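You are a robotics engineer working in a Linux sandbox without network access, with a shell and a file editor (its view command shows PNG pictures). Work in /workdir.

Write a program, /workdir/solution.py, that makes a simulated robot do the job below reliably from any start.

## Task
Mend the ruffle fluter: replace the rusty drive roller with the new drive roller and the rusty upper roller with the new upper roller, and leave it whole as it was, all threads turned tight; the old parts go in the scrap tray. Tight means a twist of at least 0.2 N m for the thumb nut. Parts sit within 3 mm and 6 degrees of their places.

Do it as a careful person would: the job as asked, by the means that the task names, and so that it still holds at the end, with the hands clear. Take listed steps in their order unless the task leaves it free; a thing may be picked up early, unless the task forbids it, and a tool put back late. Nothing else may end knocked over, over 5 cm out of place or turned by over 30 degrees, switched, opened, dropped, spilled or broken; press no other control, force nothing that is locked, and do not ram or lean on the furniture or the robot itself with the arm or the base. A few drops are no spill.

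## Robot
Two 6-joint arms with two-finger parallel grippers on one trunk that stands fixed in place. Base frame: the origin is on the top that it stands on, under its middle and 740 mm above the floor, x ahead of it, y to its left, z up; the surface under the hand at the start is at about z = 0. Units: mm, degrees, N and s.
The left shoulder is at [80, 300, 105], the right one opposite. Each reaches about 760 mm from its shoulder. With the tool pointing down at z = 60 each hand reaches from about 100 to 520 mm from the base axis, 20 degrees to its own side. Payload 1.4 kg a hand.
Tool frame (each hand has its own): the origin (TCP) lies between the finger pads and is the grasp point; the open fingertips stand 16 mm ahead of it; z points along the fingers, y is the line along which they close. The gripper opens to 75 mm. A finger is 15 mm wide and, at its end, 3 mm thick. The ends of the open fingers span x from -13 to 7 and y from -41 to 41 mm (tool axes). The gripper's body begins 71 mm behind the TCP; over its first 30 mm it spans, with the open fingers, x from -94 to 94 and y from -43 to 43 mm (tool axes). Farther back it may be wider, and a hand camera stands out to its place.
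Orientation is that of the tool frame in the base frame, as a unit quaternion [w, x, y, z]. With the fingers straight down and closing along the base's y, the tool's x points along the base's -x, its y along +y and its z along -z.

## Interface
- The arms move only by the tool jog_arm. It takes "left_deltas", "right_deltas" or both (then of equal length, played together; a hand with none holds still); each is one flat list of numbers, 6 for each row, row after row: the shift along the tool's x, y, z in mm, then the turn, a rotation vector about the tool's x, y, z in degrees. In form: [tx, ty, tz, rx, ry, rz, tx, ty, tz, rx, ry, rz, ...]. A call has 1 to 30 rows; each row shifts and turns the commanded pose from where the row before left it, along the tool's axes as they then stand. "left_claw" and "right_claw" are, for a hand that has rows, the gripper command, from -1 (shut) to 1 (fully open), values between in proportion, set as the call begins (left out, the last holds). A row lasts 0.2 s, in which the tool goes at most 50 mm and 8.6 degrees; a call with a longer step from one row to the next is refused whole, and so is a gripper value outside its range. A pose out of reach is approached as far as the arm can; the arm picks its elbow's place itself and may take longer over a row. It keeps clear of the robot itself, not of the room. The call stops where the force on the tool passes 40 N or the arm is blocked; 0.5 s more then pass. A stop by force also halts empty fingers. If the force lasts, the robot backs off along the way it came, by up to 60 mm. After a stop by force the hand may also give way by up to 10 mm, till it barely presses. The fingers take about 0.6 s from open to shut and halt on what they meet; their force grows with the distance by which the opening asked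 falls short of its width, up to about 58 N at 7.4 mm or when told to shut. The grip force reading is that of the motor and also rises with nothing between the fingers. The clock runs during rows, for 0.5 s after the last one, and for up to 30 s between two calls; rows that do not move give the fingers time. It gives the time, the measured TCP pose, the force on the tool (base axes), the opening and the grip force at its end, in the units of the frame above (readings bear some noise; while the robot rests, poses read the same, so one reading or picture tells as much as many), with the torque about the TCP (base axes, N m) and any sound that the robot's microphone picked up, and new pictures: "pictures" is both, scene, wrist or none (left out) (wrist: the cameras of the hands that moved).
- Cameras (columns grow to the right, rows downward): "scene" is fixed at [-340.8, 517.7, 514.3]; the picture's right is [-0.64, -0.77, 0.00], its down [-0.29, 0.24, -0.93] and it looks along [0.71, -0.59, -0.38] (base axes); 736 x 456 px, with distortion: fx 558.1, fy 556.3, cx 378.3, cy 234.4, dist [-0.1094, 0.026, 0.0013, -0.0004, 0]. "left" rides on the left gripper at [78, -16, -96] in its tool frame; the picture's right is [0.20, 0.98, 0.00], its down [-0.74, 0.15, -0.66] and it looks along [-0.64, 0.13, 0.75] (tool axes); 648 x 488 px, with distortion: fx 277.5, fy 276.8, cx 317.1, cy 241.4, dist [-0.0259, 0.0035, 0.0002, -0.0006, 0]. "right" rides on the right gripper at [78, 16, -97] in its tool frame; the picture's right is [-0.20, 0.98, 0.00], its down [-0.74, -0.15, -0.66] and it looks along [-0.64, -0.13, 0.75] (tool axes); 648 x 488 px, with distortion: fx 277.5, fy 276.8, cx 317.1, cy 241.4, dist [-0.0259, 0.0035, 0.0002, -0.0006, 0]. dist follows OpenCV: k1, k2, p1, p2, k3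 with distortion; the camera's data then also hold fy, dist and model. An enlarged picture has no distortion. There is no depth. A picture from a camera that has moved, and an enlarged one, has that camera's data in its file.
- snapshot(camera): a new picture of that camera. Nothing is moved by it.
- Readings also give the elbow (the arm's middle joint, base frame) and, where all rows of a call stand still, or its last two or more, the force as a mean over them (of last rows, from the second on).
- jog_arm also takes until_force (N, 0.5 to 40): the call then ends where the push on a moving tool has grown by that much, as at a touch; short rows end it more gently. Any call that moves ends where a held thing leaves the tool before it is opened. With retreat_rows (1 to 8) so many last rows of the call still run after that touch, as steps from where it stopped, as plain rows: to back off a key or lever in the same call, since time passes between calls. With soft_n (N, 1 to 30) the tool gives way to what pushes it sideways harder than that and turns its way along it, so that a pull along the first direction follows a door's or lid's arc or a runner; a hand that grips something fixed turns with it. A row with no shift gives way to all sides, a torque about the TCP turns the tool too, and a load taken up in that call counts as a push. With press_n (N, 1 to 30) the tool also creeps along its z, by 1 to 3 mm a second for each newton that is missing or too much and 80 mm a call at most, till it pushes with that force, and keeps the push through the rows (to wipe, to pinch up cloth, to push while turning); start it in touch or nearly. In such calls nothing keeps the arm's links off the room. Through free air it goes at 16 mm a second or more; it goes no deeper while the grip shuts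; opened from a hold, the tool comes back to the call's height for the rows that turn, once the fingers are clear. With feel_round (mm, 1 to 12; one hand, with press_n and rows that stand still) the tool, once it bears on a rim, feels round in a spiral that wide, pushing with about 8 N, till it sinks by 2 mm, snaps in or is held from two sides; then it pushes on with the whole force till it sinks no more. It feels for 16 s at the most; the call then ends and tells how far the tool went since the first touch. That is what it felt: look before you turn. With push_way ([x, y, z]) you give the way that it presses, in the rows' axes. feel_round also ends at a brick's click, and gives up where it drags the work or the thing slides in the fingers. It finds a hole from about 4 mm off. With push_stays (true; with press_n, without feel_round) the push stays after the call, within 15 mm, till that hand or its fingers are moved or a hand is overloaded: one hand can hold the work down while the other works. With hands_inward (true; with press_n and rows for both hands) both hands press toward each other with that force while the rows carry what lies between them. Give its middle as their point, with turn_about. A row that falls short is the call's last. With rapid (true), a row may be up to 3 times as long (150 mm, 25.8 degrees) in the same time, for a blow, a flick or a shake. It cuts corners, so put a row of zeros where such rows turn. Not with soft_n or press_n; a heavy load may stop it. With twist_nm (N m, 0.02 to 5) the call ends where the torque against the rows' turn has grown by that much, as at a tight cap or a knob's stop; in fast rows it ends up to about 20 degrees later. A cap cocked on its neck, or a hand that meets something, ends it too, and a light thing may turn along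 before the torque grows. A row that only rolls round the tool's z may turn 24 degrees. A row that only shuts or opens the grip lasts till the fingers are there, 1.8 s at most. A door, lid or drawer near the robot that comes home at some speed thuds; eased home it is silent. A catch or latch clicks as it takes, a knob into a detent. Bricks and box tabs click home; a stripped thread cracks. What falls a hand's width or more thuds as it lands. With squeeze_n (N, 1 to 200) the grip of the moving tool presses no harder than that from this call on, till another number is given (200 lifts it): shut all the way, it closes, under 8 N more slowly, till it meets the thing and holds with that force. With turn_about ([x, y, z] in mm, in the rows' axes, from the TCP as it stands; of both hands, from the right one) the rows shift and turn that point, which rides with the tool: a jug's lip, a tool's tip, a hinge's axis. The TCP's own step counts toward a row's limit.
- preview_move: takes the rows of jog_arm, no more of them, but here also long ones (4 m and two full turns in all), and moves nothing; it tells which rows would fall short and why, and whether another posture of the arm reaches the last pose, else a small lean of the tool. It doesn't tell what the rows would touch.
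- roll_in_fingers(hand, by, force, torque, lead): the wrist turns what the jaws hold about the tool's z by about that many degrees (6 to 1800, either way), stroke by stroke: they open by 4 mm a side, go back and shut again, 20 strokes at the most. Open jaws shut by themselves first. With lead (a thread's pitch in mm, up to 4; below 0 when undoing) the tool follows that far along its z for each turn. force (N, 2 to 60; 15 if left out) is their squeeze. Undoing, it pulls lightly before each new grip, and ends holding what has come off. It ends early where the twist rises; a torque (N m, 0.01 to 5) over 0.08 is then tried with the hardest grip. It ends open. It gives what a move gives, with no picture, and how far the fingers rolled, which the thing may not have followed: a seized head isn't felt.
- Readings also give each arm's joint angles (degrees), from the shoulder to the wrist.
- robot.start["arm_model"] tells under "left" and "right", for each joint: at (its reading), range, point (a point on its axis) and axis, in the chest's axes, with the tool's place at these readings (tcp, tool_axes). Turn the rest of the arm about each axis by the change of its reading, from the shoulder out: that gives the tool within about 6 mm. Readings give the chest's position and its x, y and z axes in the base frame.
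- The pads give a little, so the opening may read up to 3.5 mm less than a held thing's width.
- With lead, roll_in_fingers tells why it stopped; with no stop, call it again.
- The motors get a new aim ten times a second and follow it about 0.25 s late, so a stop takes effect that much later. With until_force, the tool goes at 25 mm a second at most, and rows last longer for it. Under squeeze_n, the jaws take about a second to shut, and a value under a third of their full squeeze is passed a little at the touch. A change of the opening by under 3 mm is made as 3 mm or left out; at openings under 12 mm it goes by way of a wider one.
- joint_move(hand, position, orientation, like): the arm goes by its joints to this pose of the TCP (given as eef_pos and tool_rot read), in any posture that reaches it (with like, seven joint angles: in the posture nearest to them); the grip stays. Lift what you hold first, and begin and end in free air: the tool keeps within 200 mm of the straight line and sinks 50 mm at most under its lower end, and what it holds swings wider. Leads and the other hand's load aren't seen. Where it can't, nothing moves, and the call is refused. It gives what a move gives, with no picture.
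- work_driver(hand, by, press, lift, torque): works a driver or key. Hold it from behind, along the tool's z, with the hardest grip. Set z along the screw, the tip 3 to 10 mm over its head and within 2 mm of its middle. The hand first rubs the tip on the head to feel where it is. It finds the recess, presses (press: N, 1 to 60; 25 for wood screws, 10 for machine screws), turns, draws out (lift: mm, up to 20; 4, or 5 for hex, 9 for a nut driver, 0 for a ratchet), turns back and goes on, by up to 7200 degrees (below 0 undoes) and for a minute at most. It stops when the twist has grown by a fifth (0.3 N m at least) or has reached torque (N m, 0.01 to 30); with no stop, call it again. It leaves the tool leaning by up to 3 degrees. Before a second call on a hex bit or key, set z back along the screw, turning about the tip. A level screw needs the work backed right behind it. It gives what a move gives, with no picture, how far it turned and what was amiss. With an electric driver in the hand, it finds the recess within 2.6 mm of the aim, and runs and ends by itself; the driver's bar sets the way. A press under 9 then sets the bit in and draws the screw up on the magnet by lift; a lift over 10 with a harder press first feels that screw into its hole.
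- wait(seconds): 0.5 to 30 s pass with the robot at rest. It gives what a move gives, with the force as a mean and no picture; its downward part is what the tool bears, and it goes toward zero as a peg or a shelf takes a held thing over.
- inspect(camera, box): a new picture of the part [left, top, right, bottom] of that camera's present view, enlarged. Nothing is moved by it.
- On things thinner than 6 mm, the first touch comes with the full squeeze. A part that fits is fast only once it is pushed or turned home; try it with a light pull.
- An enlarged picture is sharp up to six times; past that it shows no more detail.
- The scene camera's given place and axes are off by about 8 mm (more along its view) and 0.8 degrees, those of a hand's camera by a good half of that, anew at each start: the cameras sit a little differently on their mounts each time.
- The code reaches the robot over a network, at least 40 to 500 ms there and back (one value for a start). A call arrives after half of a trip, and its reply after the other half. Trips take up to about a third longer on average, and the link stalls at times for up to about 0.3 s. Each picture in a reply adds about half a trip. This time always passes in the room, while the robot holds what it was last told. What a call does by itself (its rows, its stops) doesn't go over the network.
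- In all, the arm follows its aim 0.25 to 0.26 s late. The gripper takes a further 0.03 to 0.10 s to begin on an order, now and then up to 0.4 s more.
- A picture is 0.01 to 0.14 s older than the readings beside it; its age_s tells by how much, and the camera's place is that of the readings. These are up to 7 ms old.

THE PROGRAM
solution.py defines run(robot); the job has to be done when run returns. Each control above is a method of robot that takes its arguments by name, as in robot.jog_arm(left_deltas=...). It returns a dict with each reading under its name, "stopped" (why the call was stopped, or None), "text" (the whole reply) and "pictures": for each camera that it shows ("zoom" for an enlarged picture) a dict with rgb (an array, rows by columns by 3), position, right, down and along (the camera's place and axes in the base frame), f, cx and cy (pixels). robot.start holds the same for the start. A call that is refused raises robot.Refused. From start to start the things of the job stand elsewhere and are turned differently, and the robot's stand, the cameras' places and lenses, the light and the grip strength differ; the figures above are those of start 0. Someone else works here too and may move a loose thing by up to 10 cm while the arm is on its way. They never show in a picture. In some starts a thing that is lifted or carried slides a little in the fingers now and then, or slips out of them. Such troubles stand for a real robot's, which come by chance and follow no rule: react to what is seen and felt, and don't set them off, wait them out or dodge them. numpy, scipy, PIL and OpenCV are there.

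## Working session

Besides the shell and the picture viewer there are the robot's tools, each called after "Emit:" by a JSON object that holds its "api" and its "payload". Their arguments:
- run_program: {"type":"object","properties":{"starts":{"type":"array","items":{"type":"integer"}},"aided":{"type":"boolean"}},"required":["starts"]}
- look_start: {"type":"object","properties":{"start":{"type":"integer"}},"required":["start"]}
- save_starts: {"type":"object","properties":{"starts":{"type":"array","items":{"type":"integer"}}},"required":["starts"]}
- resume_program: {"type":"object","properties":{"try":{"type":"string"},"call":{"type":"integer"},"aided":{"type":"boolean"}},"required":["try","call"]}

Start 0 reads:
time_s: 0.0
left_eef_pos: [397.8, 295.3, 115.7]
left_tool_rot: [-0.004, -0.001, 1.0, -0.004]
left_contact_force: [0.0, 0.8, -0.3]
left_ft_torque: [-0.02, 0.0, 0.03]
left_opening: 74.9
left_gripper_force: 0.0
left_joint angles: [0.5, 25.1, 0.0, 76.1, 79.3, 89.5, 0.6]
left_elbow: [192.0, 299.0, 343.8]
right_eef_pos: [398.2, -295.2, 120.7]
right_tool_rot: [-0.01, 0.005, 1.0, 0.005]
right_contact_force: [-0.4, 0.6, 0.0]
right_ft_torque: [-0.01, -0.01, -0.01]
right_opening: 74.9
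right_gripper_force: 0.1
right_joint angles: [0.4, 26.0, 0.0, 73.7, 81.5, 89.5, 0.9]
right_elbow: [196.1, -298.9, 342.1]
chest position: [0.2, -0.1, 105.0]
chest axes: [[1.0, 0.0, 0.0], [0.0, 1.0, 0.0], [0.0, 0.0, 1.0]]
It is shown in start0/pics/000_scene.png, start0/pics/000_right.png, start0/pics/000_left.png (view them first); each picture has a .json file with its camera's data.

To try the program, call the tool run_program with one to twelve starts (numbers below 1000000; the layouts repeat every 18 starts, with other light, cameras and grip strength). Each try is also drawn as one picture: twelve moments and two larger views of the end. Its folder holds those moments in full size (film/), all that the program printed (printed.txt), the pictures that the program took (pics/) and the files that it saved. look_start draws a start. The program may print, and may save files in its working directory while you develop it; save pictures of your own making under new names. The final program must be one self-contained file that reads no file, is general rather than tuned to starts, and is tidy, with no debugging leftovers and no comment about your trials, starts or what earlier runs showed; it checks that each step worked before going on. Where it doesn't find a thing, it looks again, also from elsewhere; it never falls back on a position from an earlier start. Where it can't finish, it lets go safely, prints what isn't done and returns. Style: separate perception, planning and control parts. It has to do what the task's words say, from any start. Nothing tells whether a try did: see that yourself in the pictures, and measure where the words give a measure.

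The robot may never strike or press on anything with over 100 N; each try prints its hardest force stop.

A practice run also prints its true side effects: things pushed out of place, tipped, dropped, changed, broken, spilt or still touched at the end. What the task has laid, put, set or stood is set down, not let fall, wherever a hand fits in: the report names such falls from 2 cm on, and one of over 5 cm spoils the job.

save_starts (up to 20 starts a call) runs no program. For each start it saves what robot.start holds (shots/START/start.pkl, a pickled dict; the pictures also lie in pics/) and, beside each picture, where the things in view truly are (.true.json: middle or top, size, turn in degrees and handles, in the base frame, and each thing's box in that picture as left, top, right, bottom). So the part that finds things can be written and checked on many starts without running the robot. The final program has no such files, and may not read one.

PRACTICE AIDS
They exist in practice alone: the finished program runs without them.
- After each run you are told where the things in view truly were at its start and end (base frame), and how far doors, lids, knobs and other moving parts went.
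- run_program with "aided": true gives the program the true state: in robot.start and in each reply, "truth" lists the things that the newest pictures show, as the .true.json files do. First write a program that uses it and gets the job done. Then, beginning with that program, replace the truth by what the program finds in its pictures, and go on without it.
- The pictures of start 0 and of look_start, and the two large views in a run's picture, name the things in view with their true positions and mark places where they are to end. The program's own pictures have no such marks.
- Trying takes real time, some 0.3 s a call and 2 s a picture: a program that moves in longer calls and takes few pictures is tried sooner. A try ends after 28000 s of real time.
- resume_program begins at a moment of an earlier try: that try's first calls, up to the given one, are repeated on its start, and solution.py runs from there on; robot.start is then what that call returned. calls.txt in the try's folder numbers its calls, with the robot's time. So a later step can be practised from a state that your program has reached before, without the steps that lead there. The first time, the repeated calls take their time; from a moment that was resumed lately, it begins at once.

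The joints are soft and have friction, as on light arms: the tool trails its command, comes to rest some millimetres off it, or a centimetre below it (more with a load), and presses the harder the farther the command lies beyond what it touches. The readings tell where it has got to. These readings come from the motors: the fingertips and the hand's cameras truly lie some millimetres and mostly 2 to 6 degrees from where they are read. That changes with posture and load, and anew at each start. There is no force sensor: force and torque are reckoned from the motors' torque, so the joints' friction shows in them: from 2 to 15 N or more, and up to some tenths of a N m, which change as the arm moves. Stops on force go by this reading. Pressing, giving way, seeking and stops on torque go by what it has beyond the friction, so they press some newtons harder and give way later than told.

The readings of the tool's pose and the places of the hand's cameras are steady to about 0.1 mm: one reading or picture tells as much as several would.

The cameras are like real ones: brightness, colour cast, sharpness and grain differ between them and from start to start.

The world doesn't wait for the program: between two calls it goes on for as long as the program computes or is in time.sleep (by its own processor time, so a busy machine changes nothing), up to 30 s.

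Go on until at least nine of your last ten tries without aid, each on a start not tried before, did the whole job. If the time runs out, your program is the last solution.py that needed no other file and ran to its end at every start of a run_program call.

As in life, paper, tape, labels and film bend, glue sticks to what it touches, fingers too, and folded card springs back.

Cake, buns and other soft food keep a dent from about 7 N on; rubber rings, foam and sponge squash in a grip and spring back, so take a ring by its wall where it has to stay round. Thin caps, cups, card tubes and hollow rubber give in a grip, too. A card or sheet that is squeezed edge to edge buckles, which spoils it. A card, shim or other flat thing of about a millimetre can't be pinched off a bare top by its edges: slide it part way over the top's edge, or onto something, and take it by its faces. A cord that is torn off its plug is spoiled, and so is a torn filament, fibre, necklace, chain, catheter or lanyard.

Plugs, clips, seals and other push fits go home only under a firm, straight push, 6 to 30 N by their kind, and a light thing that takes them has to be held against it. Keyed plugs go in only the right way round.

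```bash
cd /workdir; ls -laR . | head -50; cat start0/pics/*.json; nproc; free -g; python3 -V
```

```text
.:
total 16
drwxr-xr-x  4 agent agent 4096 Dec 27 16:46 .
drwxr-xr-x 22 root  root  4096 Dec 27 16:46 ..
drwxr-xr-x  2 agent agent 4096 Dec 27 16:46 pics
drwxr-xr-x  3 agent agent 4096 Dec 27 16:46 start0

./pics:
total 8
drwxr-xr-x 2 agent agent 4096 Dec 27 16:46 .
drwxr-xr-x 4 agent agent 4096 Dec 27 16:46 ..

./start0:
total 12
drwxr-xr-x 3 agent agent 4096 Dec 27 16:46 .
drwxr-xr-x 4 agent agent 4096 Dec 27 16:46 ..
drwxr-xr-x 2 agent agent 4096 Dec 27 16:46 pics

./start0/pics:
total 1384
drwxr-xr-x 2 agent agent   4096 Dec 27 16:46 .
drwxr-xr-x 3 agent agent   4096 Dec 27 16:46 ..
-rw-r--r-- 1 agent agent    273 Jan  1  1970 000_left.json
-rw-r--r-- 1 agent agent 390196 Jan  1  1970 000_left.png
-rw-r--r-- 1 agent agent    274 Jan  1  1970 000_right.json
-rw-r--r-- 1 agent agent 467081 Jan  1  1970 000_right.png
-rw-r--r-- 1 agent agent    273 Jan  1  1970 000_scene.json
-rw-r--r-- 1 agent agent 528446 Jan  1  1970 000_scene.png
{"position": [320.3, 279.5, 212.4], "right": [-0.2065, 0.9784, -0.007], "down": [0.7438, 0.1616, 0.6486], "along": [0.6357, 0.1288, -0.7611], "f": 277.5, "cx": 317.1, "cy": 241.4, "fy": 276.8, "dist": [-0.0259, 0.0035, 0.0002, -0.0006, 0], "model": "radial", "age_s": 0.09}{"position": [321.6, -279.9, 218.2], "right": [0.21, 0.9777, 0.0037], "down": [0.7515, -0.1639, 0.6391], "along": [0.6255, -0.1315, -0.7691], "f": 277.5, "cx": 317.1, "cy": 241.4, "fy": 276.8, "dist": [-0.0259, 0.0035, 0.0002, -0.0006, 0], "model": "radial", "age_s": 0.072}{"position": [-340.8, 517.7, 514.3], "right": [-0.6359, -0.7718, 0.0], "down": [-0.2912, 0.24, -0.9261], "along": [0.7147, -0.5889, -0.3774], "f": 558.1, "cx": 378.3, "cy": 234.4, "fy": 556.3, "dist":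 [-0.1094, 0.026, 0.0013, -0.0004, 0], "model": "radial", "age_s": 0.087}2
               total        used        free      shared  buff/cache   available
Mem:               3           0           3           0           0           3
Swap:              0           0           0
Python 3.13.15
```

View /workdir/start0/pics/000_scene.png

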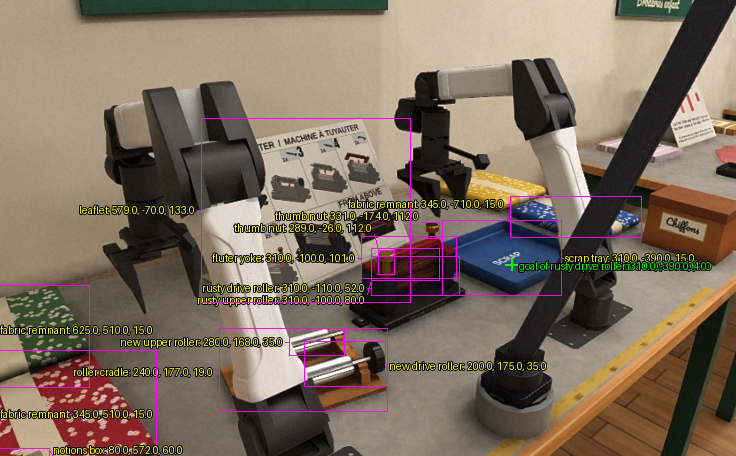

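View /workdir/start0/pics/000_right.png

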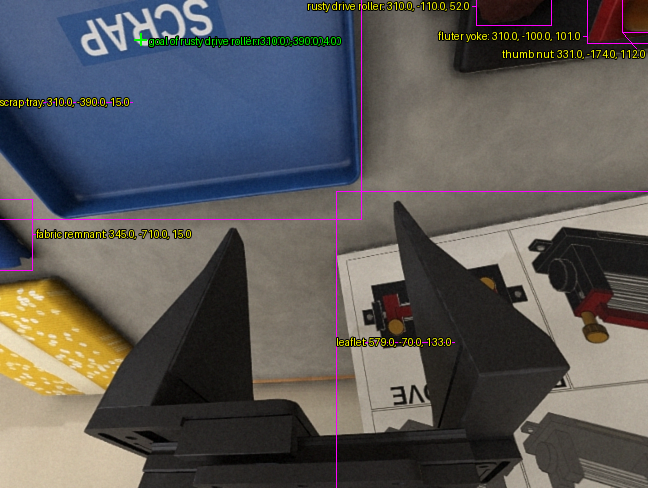

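View /workdir/start0/pics/000_left.png

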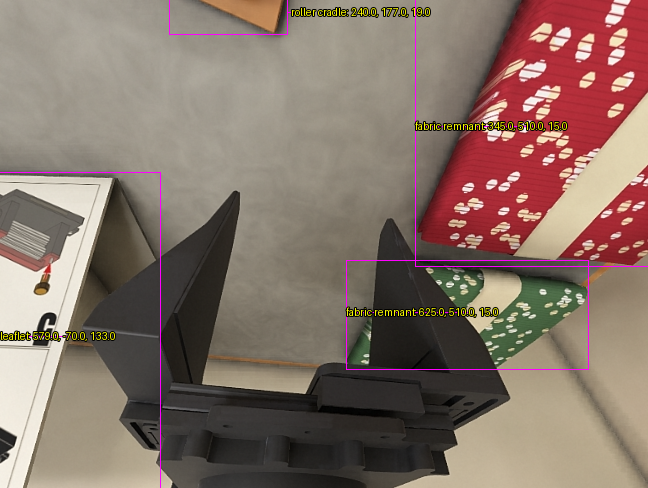

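Emit:
{"api": "save_starts", "payload": {"starts": [0,1,2,3,4,5,6,7,8,9,10,11,12,13,14,15,16,17]}}

```text
shots/0: start.pkl, pics/000_scene.true.json, pics/000_right.true.json, pics/000_left.true.json
shots/1: start.pkl, pics/000_scene.true.json, pics/000_right.true.json, pics/000_left.true.json
shots/2: start.pkl, pics/000_scene.true.json, pics/000_right.true.json, pics/000_left.true.json
shots/3: start.pkl, pics/000_scene.true.json, pics/000_right.true.json, pics/000_left.true.json
shots/4: start.pkl, pics/000_scene.true.json, pics/000_right.true.json, pics/000_left.true.json
shots/5: start.pkl, pics/000_scene.true.json, pics/000_right.true.json, pics/000_left.true.json
shots/6: start.pkl, pics/000_scene.true.json, pics/000_right.true.json, pics/000_left.true.json
shots/7: start.pkl, pics/000_scene.true.json, pics/000_right.true.json, pics/000_left.true.json
shots/8: start.pkl, pics/000_scene.true.json, pics/000_right.true.json, pics/000_left.true.json
shots/9: start.pkl, pics/000_scene.true.json, pics/000_right.true.json, pics/000_left.true.json
shots/10: start.pkl, pics/000_scene.true.json, pics/000_right.true.json, pics/000_left.true.json
shots/11: start.pkl, pics/000_scene.true.json, pics/000_right.true.json, pics/000_left.true.json
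shots/12: start.pkl, pics/000_scene.true.json, pics/000_right.true.json, pics/000_left.true.json
shots/13: start.pkl, pics/000_scene.true.json, pics/000_right.true.json, pics/000_left.true.json
shots/14: start.pkl, pics/000_scene.true.json, pics/000_right.true.json, pics/000_left.true.json
shots/15: start.pkl, pics/000_scene.true.json, pics/000_right.true.json, pics/000_left.true.json
shots/16: start.pkl, pics/000_scene.true.json, pics/000_right.true.json, pics/000_left.true.json
shots/17: start.pkl, pics/000_scene.true.json, pics/000_right.true.json, pics/000_left.true.json
```

Emit:
{"api": "look_start", "payload": {"start": 1}}

```text
time_s: 0.0
left_eef_pos: [394.7, 294.3, 116.3]
left_tool_rot: [-0.011, 0.0, 1.0, -0.006]
left_contact_force: [-0.9, 0.2, -0.6]
left_ft_torque: [-0.03, -0.04, 0.06]
left_opening: 75.0
left_gripper_force: 0.0
left_joint angles: [0.5, 25.1, 0.0, 76.1, 80.1, 89.3, 0.5]
left_elbow: [192.1, 299.0, 343.9]
right_eef_pos: [398.4, -294.6, 120.6]
right_tool_rot: [-0.009, 0.001, 1.0, 0.006]
right_contact_force: [-0.1, -0.1, 0.2]
right_ft_torque: [0.03, 0.0, 0.03]
right_opening: 75.0
right_gripper_force: 0.0
right_joint angles: [0.5, 25.9, 0.0, 73.9, 81.3, 89.3, 0.6]
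right_elbow: [195.3, -298.9, 342.1]
chest position: [0.1, 0.1, 105.2]
chest axes: [[1.0, 0.0, 0.0], [0.0, 1.0, 0.0], [0.0, 0.0, 1.0]]
pictures: runs/002_start1/pics/000_scene.png, runs/002_start1/pics/000_right.png, runs/002_start1/pics/000_left.png
```

```bash
cd /workdir; ls -R shots/0 runs; cat shots/0/pics/000_scene.true.json; python3 -c "
import pickle
s=pickle.load(open('shots/0/start.pkl','rb'))
for k,v in s.items():
    if k!='pictures': print(k,':',v)
print({k:{a:b for a,b in v.items() if a!='rgb'} for k,v in s['pictures'].items()})
"; pip list 2>/dev/null
```

```text
runs:
002_start1

runs/002_start1:
pics

runs/002_start1/pics:
000_left.json
000_left.png
000_right.json
000_right.png
000_scene.json
000_scene.png

shots/0:
pics
start.pkl

shots/0/pics:
000_left.json
000_left.png
000_left.true.json
000_right.json
000_right.png
000_right.true.json
000_scene.json
000_scene.png
000_scene.true.json
{"time_s": 0.0, "things": [{"name": "new drive roller", "centre": [200.0, 175.0, 35.0], "size": [46.0, 46.0, 190.0], "yaw": 168.0, "tilt": 90, "foot_top_z": [9.0, 61.0], "box": [304, 341, 385, 386]}, {"name": "new upper roller", "centre": [280.0, 168.0, 35.0], "size": [28.0, 28.0, 170.0], "yaw": 168.0, "tilt": 90, "foot_top_z": [19.0, 51.0], "box": [289, 328, 344, 355]}, {"name": "fluter yoke", "centre": [310.0, -100.0, 101.0], "size": [170.0, 60.0, 24.0], "yaw": -90.0, "tilt": 0, "foot_top_z": [89.0, 113.0], "box": [361, 236, 456, 278]}, {"name": "thumb nut", "centre": [289.0, -26.0, 112.0], "size": [26.0, 26.0, 34.0], "yaw": -90.0, "tilt": 0, "foot_top_z": [95.0, 129.0], "box": [378, 250, 394, 274]}, {"name": "thumb nut", "centre": [331.0, -174.0, 112.0], "size": [26.0, 26.0, 34.0], "yaw": -90.0, "tilt": 0, "foot_top_z": [95.0, 129.0], "box": [425, 222, 439, 238]}, {"name":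 "rusty drive roller", "centre": [310.0, -110.0, 52.0], "size": [46.0, 46.0, 190.0], "yaw": 179.0, "tilt": 90, "foot_top_z": [29.0, 75.0], "box": [371, 256, 459, 295]}, {"name": "rusty upper roller", "centre": [310.0, -100.0, 80.0], "size": [28.0, 28.0, 170.0], "yaw": -177.0, "tilt": 90, "foot_top_z": [66.0, 94.0], "box": [371, 248, 439, 280]}, {"name": "scrap tray", "top": [310.0, -390.0, 4.0], "size": [240.0, 210.0], "yaw": -90.0}, {"name": "scrap tray", "centre": [310.0, -390.0, 15.0], "size": [250.0, 220.0, 30.0], "yaw": -90.0, "tilt": 0, "foot_top_z": [0.0, 30.0], "box": [442, 220, 561, 295]}, {"name": "roller cradle", "centre": [240.0, 177.0, 19.0], "size": [200.0, 150.0, 37.0], "yaw": -102.0, "tilt": 0, "foot_top_z": [0.0, 37.0], "box": [219, 328, 387, 411]}, {"name": "fabric remnant", "centre": [345.0, 510.0, 15.0], "size": [220.0, 240.0, 30.0], "yaw": -88.0, "tilt": 0, "foot_top_z": [0.0, 30.0], "box": [-11, 350, 156, 479]}, {"name": "leaflet", "centre": [579.0, -70.0, 133.0], "size": [420.0, 193.0, 265.0], "yaw": -83.0, "tilt": 0, "foot_top_z": [0.0, 265.0], "box": [201, 118, 410, 302]}, {"name": "fabric remnant", "centre": [625.0, 510.0, 15.0], "size": [220.0, 240.0, 30.0], "yaw": -91.0, "tilt": 0, "foot_top_z": [0.0, 30.0], "box": [-12, 285, 89, 387]}, {"name": "notions box", "centre": [80.0, 572.0, 60.0], "size": [170.0, 115.0, 120.0], "yaw": 0.0, "tilt": 0, "foot_top_z": [0.0, 120.0], "box": [-7, 448, 49, 474]}, {"name": "fabric remnant", "centre": [345.0, -710.0, 15.0], "size": [220.0, 240.0, 30.0], "yaw": -93.0, "tilt": 0, "foot_top_z": [0.0, 30.0], "box": [510, 196, 641, 237]}]}stopped : None
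text : time_s: 0.0
left_eef_pos: [397.8, 295.3, 115.7]
left_tool_rot: [-0.004, -0.001, 1.0, -0.004]
left_contact_force: [0.0, 0.8, -0.3]
left_ft_torque: [-0.02, 0.0, 0.03]
left_opening: 74.9
left_gripper_force: 0.0
left_joint angles: [0.5, 25.1, 0.0, 76.1, 79.3, 89.5, 0.6]
left_elbow: [192.0, 299.0, 343.8]
right_eef_pos: [398.2, -295.2, 120.7]
right_tool_rot: [-0.01, 0.005, 1.0, 0.005]
right_contact_force: [-0.4, 0.6, 0.0]
right_ft_torque: [-0.01, -0.01, -0.01]
right_opening: 74.9
right_gripper_force: 0.1
right_joint angles: [0.4, 26.0, 0.0, 73.7, 81.5, 89.5, 0.9]
right_elbow: [196.1, -298.9, 342.1]
chest position: [0.2, -0.1, 105.0]
chest axes: [[1.0, 0.0, 0.0], [0.0, 1.0, 0.0], [0.0, 0.0, 1.0]]
time_s : 0.0
left_eef_pos : [397.8, 295.3, 115.7]
left_tool_rot : [-0.004, -0.001, 1.0, -0.004]
left_contact_force : [0.0, 0.8, -0.3]
left_ft_torque : [-0.02, 0.0, 0.03]
left_opening : 74.9
left_gripper_force : 0.0
left_joint angles : [0.5, 25.1, 0.0, 76.1, 79.3, 89.5, 0.6]
left_elbow : [192.0, 299.0, 343.8]
right_eef_pos : [398.2, -295.2, 120.7]
right_tool_rot : [-0.01, 0.005, 1.0, 0.005]
right_contact_force : [-0.4, 0.6, 0.0]
right_ft_torque : [-0.01, -0.01, -0.01]
right_opening : 74.9
right_gripper_force : 0.1
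right_joint angles : [0.4, 26.0, 0.0, 73.7, 81.5, 89.5, 0.9]
right_elbow : [196.1, -298.9, 342.1]
chest position : [0.2, -0.1, 105.0]
chest axes : [[1.0, 0.0, 0.0], [0.0, 1.0, 0.0], [0.0, 0.0, 1.0]]
arm_model : {'left': {'at': [0.47, 25.06, 0.0, 76.12, 79.31, 89.51, 0.61], 'range': [[-148.0, 173.0], [-88.0, 118.0], [0.0, 0.0], [2.0, 175.0], [-88.0, 88.0], [2.0, 178.0], [-118.0, 118.0]], 'point': [[60.0, 300.0, -40.9], [80.0, 299.8, 0.0], [80.0, 299.8, 0.0], [191.8, 298.9, 239.2], [443.8, 296.8, 250.6], [482.6, 296.5, 176.2], [442.8, 296.5, 141.3]], 'axis': [[0.0, 0.0, -1.0], [0.0083, 1.0, 0.0], [0.0, 0.0, 0.0], [0.0083, 1.0, 0.0], [0.0083, 1.0, 0.0], [0.9999, -0.0083, -0.0085], [0.0086, 0.0084, 0.9999]], 'slides': [False, False, False, False, False, False, False], 'tcp': [397.7, 295.3, 10.7], 'tool_axes': [[-1.0, -0.0024, 0.0086], [-0.0025, 1.0, -0.0084], [-0.0086, -0.0084, -0.9999]]}, 'right': {'at': [0.42, 26.02, 0.0, 73.66, 81.55, 89.46, 0.91], 'range': [[-148.0, 173.0], [-88.0, 118.0], [0.0, 0.0], [2.0, 175.0], [-88.0, 88.0], [2.0, 178.0], [-118.0, 118.0]], 'point': [[60.0, -300.0, -40.9], [80.0, -299.8, 0.0], [80.0, -299.8, 0.0], [195.8, -299.0, 237.3], [447.4, -297.1, 255.2], [485.3, -296.8, 180.4], [445.1, -296.8, 146.0]], 'axis': [[0.0, 0.0, 1.0], [-0.0074, 1.0, 0.0], [0.0, 0.0, 0.0], [-0.0074, 1.0, 0.0], [-0.0074, 1.0, 0.0], [-0.9997, -0.0074, 0.0213], [-0.0214, 0.0092, -0.9997]], 'slides': [False, False, False, False, False, False, False], 'tcp': [398.3, -295.2, 15.9], 'tool_axes': [[-0.9997, 0.0084, 0.0215], [0.0086, 0.9999, 0.009], [-0.0214, 0.0092, -0.9997]]}}
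{'scene': {'position': array([-340.8,  517.7,  514.3]), 'right': array([-0.6359, -0.7718,  0.    ]), 'down': array([-0.2912,  0.24  , -0.9261]), 'along': array([ 0.7147, -0.5889, -0.3774]), 'f': 558.1, 'cx': 378.3, 'cy': 234.4, 'fy': 556.3, 'dist': array([-0.1094,  0.026 ,  0.0013, -0.0004,  0.    ]), 'model': 'radial', 'age_s': 0.087}, 'right': {'position': array([ 321.6, -279.9,  218.2]), 'right': array([0.21  , 0.9777, 0.0037]), 'down': array([ 0.7515, -0.1639,  0.6391]), 'along': array([ 0.6255, -0.1315, -0.7691]), 'f': 277.5, 'cx': 317.1, 'cy': 241.4, 'fy': 276.8, 'dist': array([-0.0259,  0.0035,  0.0002, -0.0006,  0.    ]), 'model': 'radial', 'age_s': 0.072}, 'left': {'position': array([320.3, 279.5, 212.4]), 'right': array([-0.2065,  0.9784, -0.007 ]), 'down': array([0.7438, 0.1616, 0.6486]), 'along': array([ 0.6357,  0.1288, -0.7611]), 'f': 277.5, 'cx': 317.1, 'cy': 241.4, 'fy': 276.8, 'dist': array([-0.0259,  0.0035,  0.0002, -0.0006,  0.    ]), 'model': 'radial', 'age_s': 0.09}}
```

View /workdir/runs/002_start1/pics/000_scene.png

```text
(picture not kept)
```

```bash
cd /workdir; cat > tab.py <<'E'
import json,pickle,numpy as np
from PIL import Image
ims=[]
for s in range(18):
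    st=pickle.load(open(f'shots/{s}/start.pkl','rb'))
    th={}
    for c in ['scene','left','right']:
        for t in json.load(open(f'shots/{s}/pics/000_{c}.true.json'))['things']:
            if 'centre' in t: th[(t['name'],tuple(t['centre']))]=t
    p=st['pictures']['scene']
    print('==',s,p['position'],p['along'],p['f'],p['rgb'].shape, st['pictures']['left']['rgb'].shape, st['pictures']['left']['f'],st['left_eef_pos'],st['right_eef_pos'],st['chest position'])
    for (n,c),t in sorted(th.items()):
        if n in('fabric remnant','notions box'):continue
        print('   ',n,c,t['size'],t['yaw'])
    ims.append(p['rgb'])
for k in range(3):
    W=Image.new('RGB',(736*2,456*3))
    for i in range(6):
        W.paste(Image.fromarray(ims[k*6+i]).resize((736,456)),((i%2)*736,(i//2)*456))
    W.save(f'pics/m{k}.png')
E
python3 tab.py
```

```text
== 0 [-340.8  517.7  514.3] [ 0.7147 -0.5889 -0.3774] 558.1 (456, 736, 3) (488, 648, 3) 277.5 [397.8, 295.3, 115.7] [398.2, -295.2, 120.7] [0.2, -0.1, 105.0]
    fluter yoke (310.0, -100.0, 101.0) [170.0, 60.0, 24.0] -90.0
    leaflet (579.0, -70.0, 133.0) [420.0, 193.0, 265.0] -83.0
    new drive roller (200.0, 175.0, 35.0) [46.0, 46.0, 190.0] 168.0
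    new upper roller (280.0, 168.0, 35.0) [28.0, 28.0, 170.0] 168.0
    roller cradle (240.0, 177.0, 19.0) [200.0, 150.0, 37.0] -102.0
    rusty drive roller (310.0, -110.0, 52.0) [46.0, 46.0, 190.0] 179.0
    rusty upper roller (310.0, -100.0, 80.0) [28.0, 28.0, 170.0] -177.0
    scrap tray (310.0, -390.0, 15.0) [250.0, 220.0, 30.0] -90.0
    thumb nut (289.0, -26.0, 112.0) [26.0, 26.0, 34.0] -90.0
    thumb nut (331.0, -174.0, 112.0) [26.0, 26.0, 34.0] -90.0
== 1 [  16.9 -216.9 1058.7] [ 0.1785  0.2073 -0.9619] 492.4 (456, 736, 3) (488, 648, 3) 277.5 [394.7, 294.3, 116.3] [398.4, -294.6, 120.6] [0.1, 0.1, 105.2]
    fluter yoke (310.0, -50.0, 101.0) [170.0, 60.0, 24.0] -90.0
    leaflet (611.0, -85.0, 133.0) [420.0, 193.0, 265.0] -101.0
    new drive roller (252.0, 243.0, 35.0) [46.0, 46.0, 190.0] 174.0
    new upper roller (332.0, 245.0, 35.0) [28.0, 28.0, 170.0] 174.0
    roller cradle (292.0, 249.0, 19.0) [200.0, 150.0, 37.0] -96.0
    rusty drive roller (310.0, -60.0, 52.0) [46.0, 46.0, 190.0] 179.0
    rusty upper roller (310.0, -50.0, 80.0) [28.0, 28.0, 170.0] -177.0
    scrap tray (310.0, -340.0, 15.0) [250.0, 220.0, 30.0] -90.0
    thumb nut (289.0, 24.0, 112.0) [26.0, 26.0, 34.0] -90.0
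    thumb nut (331.0, -124.0, 112.0) [26.0, 26.0, 34.0] -90.0
== 2 [-1252.9 -2288.4   909.9] [ 0.5646  0.7805 -0.2684] 571.7 (456, 736, 3) (488, 648, 3) 277.5 [397.7, 295.1, 113.2] [400.4, -295.2, 119.4] [0.3, -0.1, 104.9]
    fluter yoke (310.0, -100.0, 101.0) [170.0, 60.0, 24.0] -90.0
    leaflet (593.0, -181.0, 133.0) [420.0, 193.0, 265.0] -97.0
    new drive roller (268.0, 170.0, 35.0) [46.0, 46.0, 190.0] -175.0
    new upper roller (346.0, 187.0, 35.0) [28.0, 28.0, 170.0] -175.0
    roller cradle (306.0, 184.0, 19.0) [200.0, 150.0, 37.0] -85.0
    rusty drive roller (310.0, -110.0, 52.0) [46.0, 46.0, 190.0] 179.0
    rusty upper roller (310.0, -100.0, 80.0) [28.0, 28.0, 170.0] -177.0
    scrap tray (310.0, -390.0, 15.0) [250.0, 220.0, 30.0] -90.0
    thumb nut (331.0, -174.0, 112.0) [26.0, 26.0, 34.0] -90.0
== 3 [-384.3 -656.9  563. ] [ 0.6215  0.6369 -0.4563] 519.2 (456, 736, 3) (488, 648, 3) 277.5 [398.4, 294.4, 112.5] [399.5, -293.8, 120.4] [0.0, 0.0, 104.8]
    fluter yoke (310.0, -50.0, 101.0) [170.0, 60.0, 24.0] -90.0
    leaflet (507.0, 78.0, 133.0) [420.0, 193.0, 265.0] -89.0
    new drive roller (210.0, 189.0, 35.0) [46.0, 46.0, 190.0] 174.0
    new upper roller (290.0, 191.0, 35.0) [28.0, 28.0, 170.0] 174.0
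    roller cradle (250.0, 195.0, 19.0) [200.0, 150.0, 37.0] -96.0
    rusty drive roller (310.0, -60.0, 52.0) [46.0, 46.0, 190.0] 179.0
    rusty upper roller (310.0, -50.0, 80.0) [28.0, 28.0, 170.0] -177.0
    scrap tray (310.0, -340.0, 15.0) [250.0, 220.0, 30.0] -90.0
    thumb nut (289.0, 24.0, 112.0) [26.0, 26.0, 34.0] -90.0
    thumb nut (331.0, -124.0, 112.0) [26.0, 26.0, 34.0] -90.0
== 4 [-105.1  599.3  795.9] [ 0.4741 -0.5631 -0.6769] 570.8 (456, 736, 3) (488, 648, 3) 277.5 [398.1, 294.3, 115.8] [398.7, -294.8, 121.1] [0.0, -0.0, 104.8]
    fluter yoke (310.0, 50.0, 101.0) [170.0, 60.0, 24.0] -90.0
    leaflet (616.0, -63.0, 133.0) [420.0, 193.0, 265.0] -83.0
    new drive roller (353.0, 344.0, 35.0) [46.0, 46.0, 190.0] 171.0
    new upper roller (434.0, 341.0, 35.0) [28.0, 28.0, 170.0] 171.0
    roller cradle (393.0, 348.0, 19.0) [200.0, 150.0, 37.0] -99.0
    rusty drive roller (310.0, 40.0, 52.0) [46.0, 46.0, 190.0] 179.0
    rusty upper roller (310.0, 50.0, 80.0) [28.0, 28.0, 170.0] -177.0
    scrap tray (310.0, -240.0, 15.0) [250.0, 220.0, 30.0] -90.0
    thumb nut (331.0, -24.0, 112.0) [26.0, 26.0, 34.0] -90.0
== 5 [-353.4 -668.6  496.4] [ 0.5931  0.6847 -0.4236] 471.4 (456, 736, 3) (488, 648, 3) 277.5 [392.2, 295.4, 119.3] [398.8, -294.9, 121.2] [-0.1, -0.0, 104.9]
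    fluter yoke (260.0, -50.0, 101.0) [170.0, 60.0, 24.0] -90.0
    leaflet (573.0, -31.0, 133.0) [420.0, 193.0, 265.0] -104.0
    new drive roller (223.0, 221.0, 35.0) [46.0, 46.0, 190.0] -145.0
    new upper roller (284.0, 274.0, 35.0) [28.0, 28.0, 170.0] -145.0
    roller cradle (250.0, 251.0, 19.0) [200.0, 150.0, 37.0] -55.0
    rusty drive roller (260.0, -60.0, 52.0) [46.0, 46.0, 190.0] 179.0
    rusty upper roller (260.0, -50.0, 80.0) [28.0, 28.0, 170.0] -177.0
    scrap tray (260.0, -340.0, 15.0) [250.0, 220.0, 30.0] -90.0
    thumb nut (239.0, 24.0, 112.0) [26.0, 26.0, 34.0] -90.0
    thumb nut (281.0, -124.0, 112.0) [26.0, 26.0, 34.0] -90.0
== 6 [  8.3 788.9 453.4] [ 0.3488 -0.8773 -0.3296] 537.1 (456, 736, 3) (488, 648, 3) 277.5 [397.5, 294.7, 115.3] [398.6, -294.3, 120.8] [0.1, 0.0, 104.7]
    fluter yoke (310.0, 0.0, 101.0) [170.0, 60.0, 24.0] -90.0
    leaflet (559.0, 47.0, 133.0) [420.0, 193.0, 265.0] -95.0
    new drive roller (290.0, 249.0, 35.0) [46.0, 46.0, 190.0] -167.0
    new upper roller (366.0, 277.0, 35.0) [28.0, 28.0, 170.0] -167.0
    roller cradle (326.0, 268.0, 19.0) [200.0, 150.0, 37.0] -77.0
    rusty drive roller (310.0, -10.0, 52.0) [46.0, 46.0, 190.0] 179.0
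    rusty upper roller (310.0, 0.0, 80.0) [28.0, 28.0, 170.0] -177.0
    scrap tray (310.0, -290.0, 15.0) [250.0, 220.0, 30.0] -90.0
    thumb nut (289.0, 74.0, 112.0) [26.0, 26.0, 34.0] -90.0
    thumb nut (331.0, -74.0, 112.0) [26.0, 26.0, 34.0] -90.0
== 7 [-300.3  647.8  566.5] [ 0.6387 -0.6399 -0.4273] 568.2 (456, 736, 3) (488, 648, 3) 277.5 [392.5, 295.2, 118.4] [397.6, -294.8, 121.0] [-0.0, 0.1, 105.0]
    fluter yoke (260.0, 0.0, 101.0) [170.0, 60.0, 24.0] -90.0
    leaflet (539.0, 108.0, 133.0) [420.0, 193.0, 265.0] -91.0
    new drive roller (225.0, 270.0, 35.0) [46.0, 46.0, 190.0] -145.0
    new upper roller (285.0, 324.0, 35.0) [28.0, 28.0, 170.0] -145.0
    roller cradle (252.0, 300.0, 19.0) [200.0, 150.0, 37.0] -55.0
    rusty drive roller (260.0, -10.0, 52.0) [46.0, 46.0, 190.0] 179.0
    rusty upper roller (260.0, 0.0, 80.0) [28.0, 28.0, 170.0] -177.0
    scrap tray (260.0, -290.0, 15.0) [250.0, 220.0, 30.0] -90.0
    thumb nut (239.0, 74.0, 112.0) [26.0, 26.0, 34.0] -90.0
    thumb nut (281.0, -74.0, 112.0) [26.0, 26.0, 34.0] -90.0
== 8 [-580.  -794.3  689.6] [ 0.6251  0.6418 -0.4443] 571.7 (456, 736, 3) (488, 648, 3) 277.5 [394.1, 295.6, 123.8] [395.7, -294.8, 123.6] [0.1, 0.0, 104.8]
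    fluter yoke (310.0, 0.0, 101.0) [170.0, 60.0, 24.0] -90.0
    leaflet (591.0, -121.0, 133.0) [420.0, 193.0, 265.0] -103.0
    new drive roller (246.0, 302.0, 35.0) [46.0, 46.0, 190.0] 168.0
    new upper roller (327.0, 294.0, 35.0) [28.0, 28.0, 170.0] 168.0
    roller cradle (287.0, 303.0, 19.0) [200.0, 150.0, 37.0] -102.0
    rusty drive roller (310.0, -10.0, 52.0) [46.0, 46.0, 190.0] 179.0
    rusty upper roller (310.0, 0.0, 80.0) [28.0, 28.0, 170.0] -177.0
    scrap tray (310.0, -290.0, 15.0) [250.0, 220.0, 30.0] -90.0
    thumb nut (289.0, 74.0, 112.0) [26.0, 26.0, 34.0] -90.0
    thumb nut (331.0, -74.0, 112.0) [26.0, 26.0, 34.0] -90.0
== 9 [ -133.7 -1161.2   512. ] [ 0.2832  0.8983 -0.3359] 571.7 (456, 736, 3) (488, 648, 3) 277.5 [398.1, 294.8, 106.9] [398.5, -295.0, 120.4] [0.1, -0.0, 104.9]
    fluter yoke (310.0, 0.0, 101.0) [170.0, 60.0, 24.0] -90.0
    leaflet (567.0, 99.0, 133.0) [420.0, 193.0, 265.0] -79.0
    new drive roller (205.0, 201.0, 35.0) [46.0, 46.0, 190.0] -156.0
    new upper roller (274.0, 242.0, 35.0) [28.0, 28.0, 170.0] -156.0
    roller cradle (237.0, 226.0, 19.0) [200.0, 150.0, 37.0] -66.0
    rusty drive roller (310.0, -10.0, 52.0) [46.0, 46.0, 190.0] 179.0
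    rusty upper roller (310.0, 0.0, 80.0) [28.0, 28.0, 170.0] -177.0
    scrap tray (310.0, -290.0, 15.0) [250.0, 220.0, 30.0] -90.0
    thumb nut (331.0, -74.0, 112.0) [26.0, 26.0, 34.0] -90.0
== 10 [-414.  -878.1 1410.7] [ 0.369   0.5176 -0.772 ] 571.7 (456, 736, 3) (488, 648, 3) 277.5 [398.4, 294.7, 115.8] [398.7, -294.6, 120.8] [0.0, 0.0, 105.0]
    fluter yoke (260.0, 50.0, 101.0) [170.0, 60.0, 24.0] -90.0
    leaflet (551.0, 125.0, 133.0) [420.0, 193.0, 265.0] -95.0
    new drive roller (274.0, 308.0, 35.0) [46.0, 46.0, 190.0] 180.0
    new upper roller (354.0, 317.0, 35.0) [28.0, 28.0, 170.0] 180.0
    roller cradle (313.0, 317.0, 19.0) [200.0, 150.0, 37.0] -90.0
    rusty drive roller (260.0, 40.0, 52.0) [46.0, 46.0, 190.0] 179.0
    rusty upper roller (260.0, 50.0, 80.0) [28.0, 28.0, 170.0] -177.0
    scrap tray (260.0, -240.0, 15.0) [250.0, 220.0, 30.0] -90.0
    thumb nut (239.0, 124.0, 112.0) [26.0, 26.0, 34.0] -90.0
    thumb nut (281.0, -24.0, 112.0) [26.0, 26.0, 34.0] -90.0
== 11 [207.9 853.9 343.6] [ 0.0575 -0.969  -0.2404] 571.7 (456, 736, 3) (488, 648, 3) 277.5 [395.4, 294.6, 121.7] [398.0, -294.5, 120.5] [0.1, -0.2, 105.1]
    fluter yoke (310.0, 0.0, 101.0) [170.0, 60.0, 24.0] -90.0
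    leaflet (623.0, -44.0, 133.0) [420.0, 193.0, 265.0] -103.0
    new drive roller (268.0, 269.0, 35.0) [46.0, 46.0, 190.0] 173.0
    new upper roller (349.0, 269.0, 35.0) [28.0, 28.0, 170.0] 173.0
    roller cradle (308.0, 274.0, 19.0) [200.0, 150.0, 37.0] -97.0
    rusty drive roller (310.0, -10.0, 52.0) [46.0, 46.0, 190.0] 179.0
    rusty upper roller (310.0, 0.0, 80.0) [28.0, 28.0, 170.0] -177.0
    scrap tray (310.0, -290.0, 15.0) [250.0, 220.0, 30.0] -90.0
    thumb nut (289.0, 74.0, 112.0) [26.0, 26.0, 34.0] -90.0
    thumb nut (331.0, -74.0, 112.0) [26.0, 26.0, 34.0] -90.0
== 12 [ -644.2 -1233.5   769.2] [ 0.5254  0.7563 -0.3898] 571.7 (456, 736, 3) (488, 648, 3) 277.5 [397.3, 295.0, 116.3] [399.1, -294.8, 121.1] [-0.0, -0.1, 104.9]
    fluter yoke (260.0, 50.0, 101.0) [170.0, 60.0, 24.0] -90.0
    leaflet (576.0, 114.0, 133.0) [420.0, 193.0, 265.0] -95.0
    new drive roller (252.0, 326.0, 35.0) [46.0, 46.0, 190.0] 169.0
    new upper roller (333.0, 321.0, 35.0) [28.0, 28.0, 170.0] 169.0
    roller cradle (293.0, 328.0, 19.0) [200.0, 150.0, 37.0] -101.0
    rusty drive roller (260.0, 40.0, 52.0) [46.0, 46.0, 190.0] 179.0
    rusty upper roller (260.0, 50.0, 80.0) [28.0, 28.0, 170.0] -177.0
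    scrap tray (260.0, -240.0, 15.0) [250.0, 220.0, 30.0] -90.0
    thumb nut (239.0, 124.0, 112.0) [26.0, 26.0, 34.0] -90.0
    thumb nut (281.0, -24.0, 112.0) [26.0, 26.0, 34.0] -90.0
== 13 [-345.4  594.2  370.3] [ 0.7622 -0.616  -0.1989] 571.7 (456, 736, 3) (488, 648, 3) 277.5 [399.4, 295.3, 115.2] [397.1, -294.7, 120.6] [-0.0, -0.0, 105.0]
    fluter yoke (310.0, 0.0, 101.0) [170.0, 60.0, 24.0] -90.0
    leaflet (605.0, 92.0, 133.0) [420.0, 193.0, 265.0] -84.0
    new drive roller (256.0, 240.0, 35.0) [46.0, 46.0, 190.0] -159.0
    new upper roller (327.0, 277.0, 35.0) [28.0, 28.0, 170.0] -159.0
    roller cradle (289.0, 263.0, 19.0) [200.0, 150.0, 37.0] -69.0
    rusty drive roller (310.0, -10.0, 52.0) [46.0, 46.0, 190.0] 179.0
    rusty upper roller (310.0, 0.0, 80.0) [28.0, 28.0, 170.0] -177.0
    scrap tray (310.0, -290.0, 15.0) [250.0, 220.0, 30.0] -90.0
    thumb nut (289.0, 74.0, 112.0) [26.0, 26.0, 34.0] -90.0
    thumb nut (331.0, -74.0, 112.0) [26.0, 26.0, 34.0] -90.0
== 14 [193.8 825.5 382.1] [ 0.0677 -0.9541 -0.2916] 571.7 (456, 736, 3) (488, 648, 3) 277.5 [397.3, 297.1, 122.4] [398.8, -295.0, 120.3] [0.2, -0.0, 105.1]
    fluter yoke (310.0, 0.0, 101.0) [170.0, 60.0, 24.0] -90.0
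    leaflet (601.0, 17.0, 133.0) [420.0, 193.0, 265.0] -100.0
    new drive roller (253.0, 248.0, 35.0) [46.0, 46.0, 190.0] 163.0
    new upper roller (333.0, 234.0, 35.0) [28.0, 28.0, 170.0] 163.0
    roller cradle (294.0, 246.0, 19.0) [200.0, 150.0, 37.0] -107.0
    rusty drive roller (310.0, -10.0, 52.0) [46.0, 46.0, 190.0] 179.0
    rusty upper roller (310.0, 0.0, 80.0) [28.0, 28.0, 170.0] -177.0
    scrap tray (310.0, -290.0, 15.0) [250.0, 220.0, 30.0] -90.0
    thumb nut (289.0, 74.0, 112.0) [26.0, 26.0, 34.0] -90.0
    thumb nut (331.0, -74.0, 112.0) [26.0, 26.0, 34.0] -90.0
== 15 [ 269.  -851.9  335.1] [ 0.0699  0.9606 -0.2689] 507.3 (456, 736, 3) (488, 648, 3) 277.5 [398.2, 294.5, 115.5] [399.2, -295.0, 120.6] [-0.2, -0.1, 105.1]
    fluter yoke (310.0, 50.0, 101.0) [170.0, 60.0, 24.0] -90.0
    leaflet (584.0, -74.0, 133.0) [420.0, 193.0, 265.0] -75.0
    new drive roller (269.0, 290.0, 35.0) [46.0, 46.0, 190.0] -175.0
    new upper roller (348.0, 307.0, 35.0) [28.0, 28.0, 170.0] -175.0
    roller cradle (308.0, 304.0, 19.0) [200.0, 150.0, 37.0] -85.0
    rusty drive roller (310.0, 40.0, 52.0) [46.0, 46.0, 190.0] 179.0
    rusty upper roller (310.0, 50.0, 80.0) [28.0, 28.0, 170.0] -177.0
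    scrap tray (310.0, -240.0, 15.0) [250.0, 220.0, 30.0] -90.0
    thumb nut (289.0, 124.0, 112.0) [26.0, 26.0, 34.0] -90.0
    thumb nut (331.0, -24.0, 112.0) [26.0, 26.0, 34.0] -90.0
== 16 [-289.5  613.2  371.7] [ 0.6634 -0.7175 -0.2125] 571.7 (456, 736, 3) (488, 648, 3) 277.5 [397.5, 294.6, 116.3] [398.0, -294.8, 121.2] [-0.1, 0.0, 104.8]
    fluter yoke (260.0, -100.0, 101.0) [170.0, 60.0, 24.0] -90.0
    leaflet (538.0, 2.0, 133.0) [420.0, 193.0, 265.0] -87.0
    new drive roller (243.0, 156.0, 35.0) [46.0, 46.0, 190.0] -145.0
    new upper roller (302.0, 210.0, 35.0) [28.0, 28.0, 170.0] -145.0
    roller cradle (269.0, 187.0, 19.0) [200.0, 150.0, 37.0] -55.0
    rusty drive roller (260.0, -110.0, 52.0) [46.0, 46.0, 190.0] 179.0
    rusty upper roller (260.0, -100.0, 80.0) [28.0, 28.0, 170.0] -177.0
    scrap tray (260.0, -390.0, 15.0) [250.0, 220.0, 30.0] -90.0
    thumb nut (239.0, -26.0, 112.0) [26.0, 26.0, 34.0] -90.0
    thumb nut (281.0, -174.0, 112.0) [26.0, 26.0, 34.0] -90.0
== 17 [-642.2  750.   389.3] [ 0.7969 -0.5885 -0.1365] 571.7 (456, 736, 3) (488, 648, 3) 277.5 [400.5, 295.0, 114.7] [398.5, -294.4, 119.9] [-0.0, -0.1, 105.2]
    fluter yoke (310.0, 0.0, 101.0) [170.0, 60.0, 24.0] -90.0
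    leaflet (586.0, 23.0, 133.0) [420.0, 193.0, 265.0] -85.0
    new drive roller (310.0, 225.0, 35.0) [46.0, 46.0, 190.0] -169.0
    new upper roller (386.0, 250.0, 35.0) [28.0, 28.0, 170.0] -169.0
    roller cradle (346.0, 242.0, 19.0) [200.0, 150.0, 37.0] -79.0
    rusty drive roller (310.0, -10.0, 52.0) [46.0, 46.0, 190.0] 179.0
    rusty upper roller (310.0, 0.0, 80.0) [28.0, 28.0, 170.0] -177.0
    scrap tray (310.0, -290.0, 15.0) [250.0, 220.0, 30.0] -90.0
    thumb nut (289.0, 74.0, 112.0) [26.0, 26.0, 34.0] -90.0
    thumb nut (331.0, -74.0, 112.0) [26.0, 26.0, 34.0] -90.0
```

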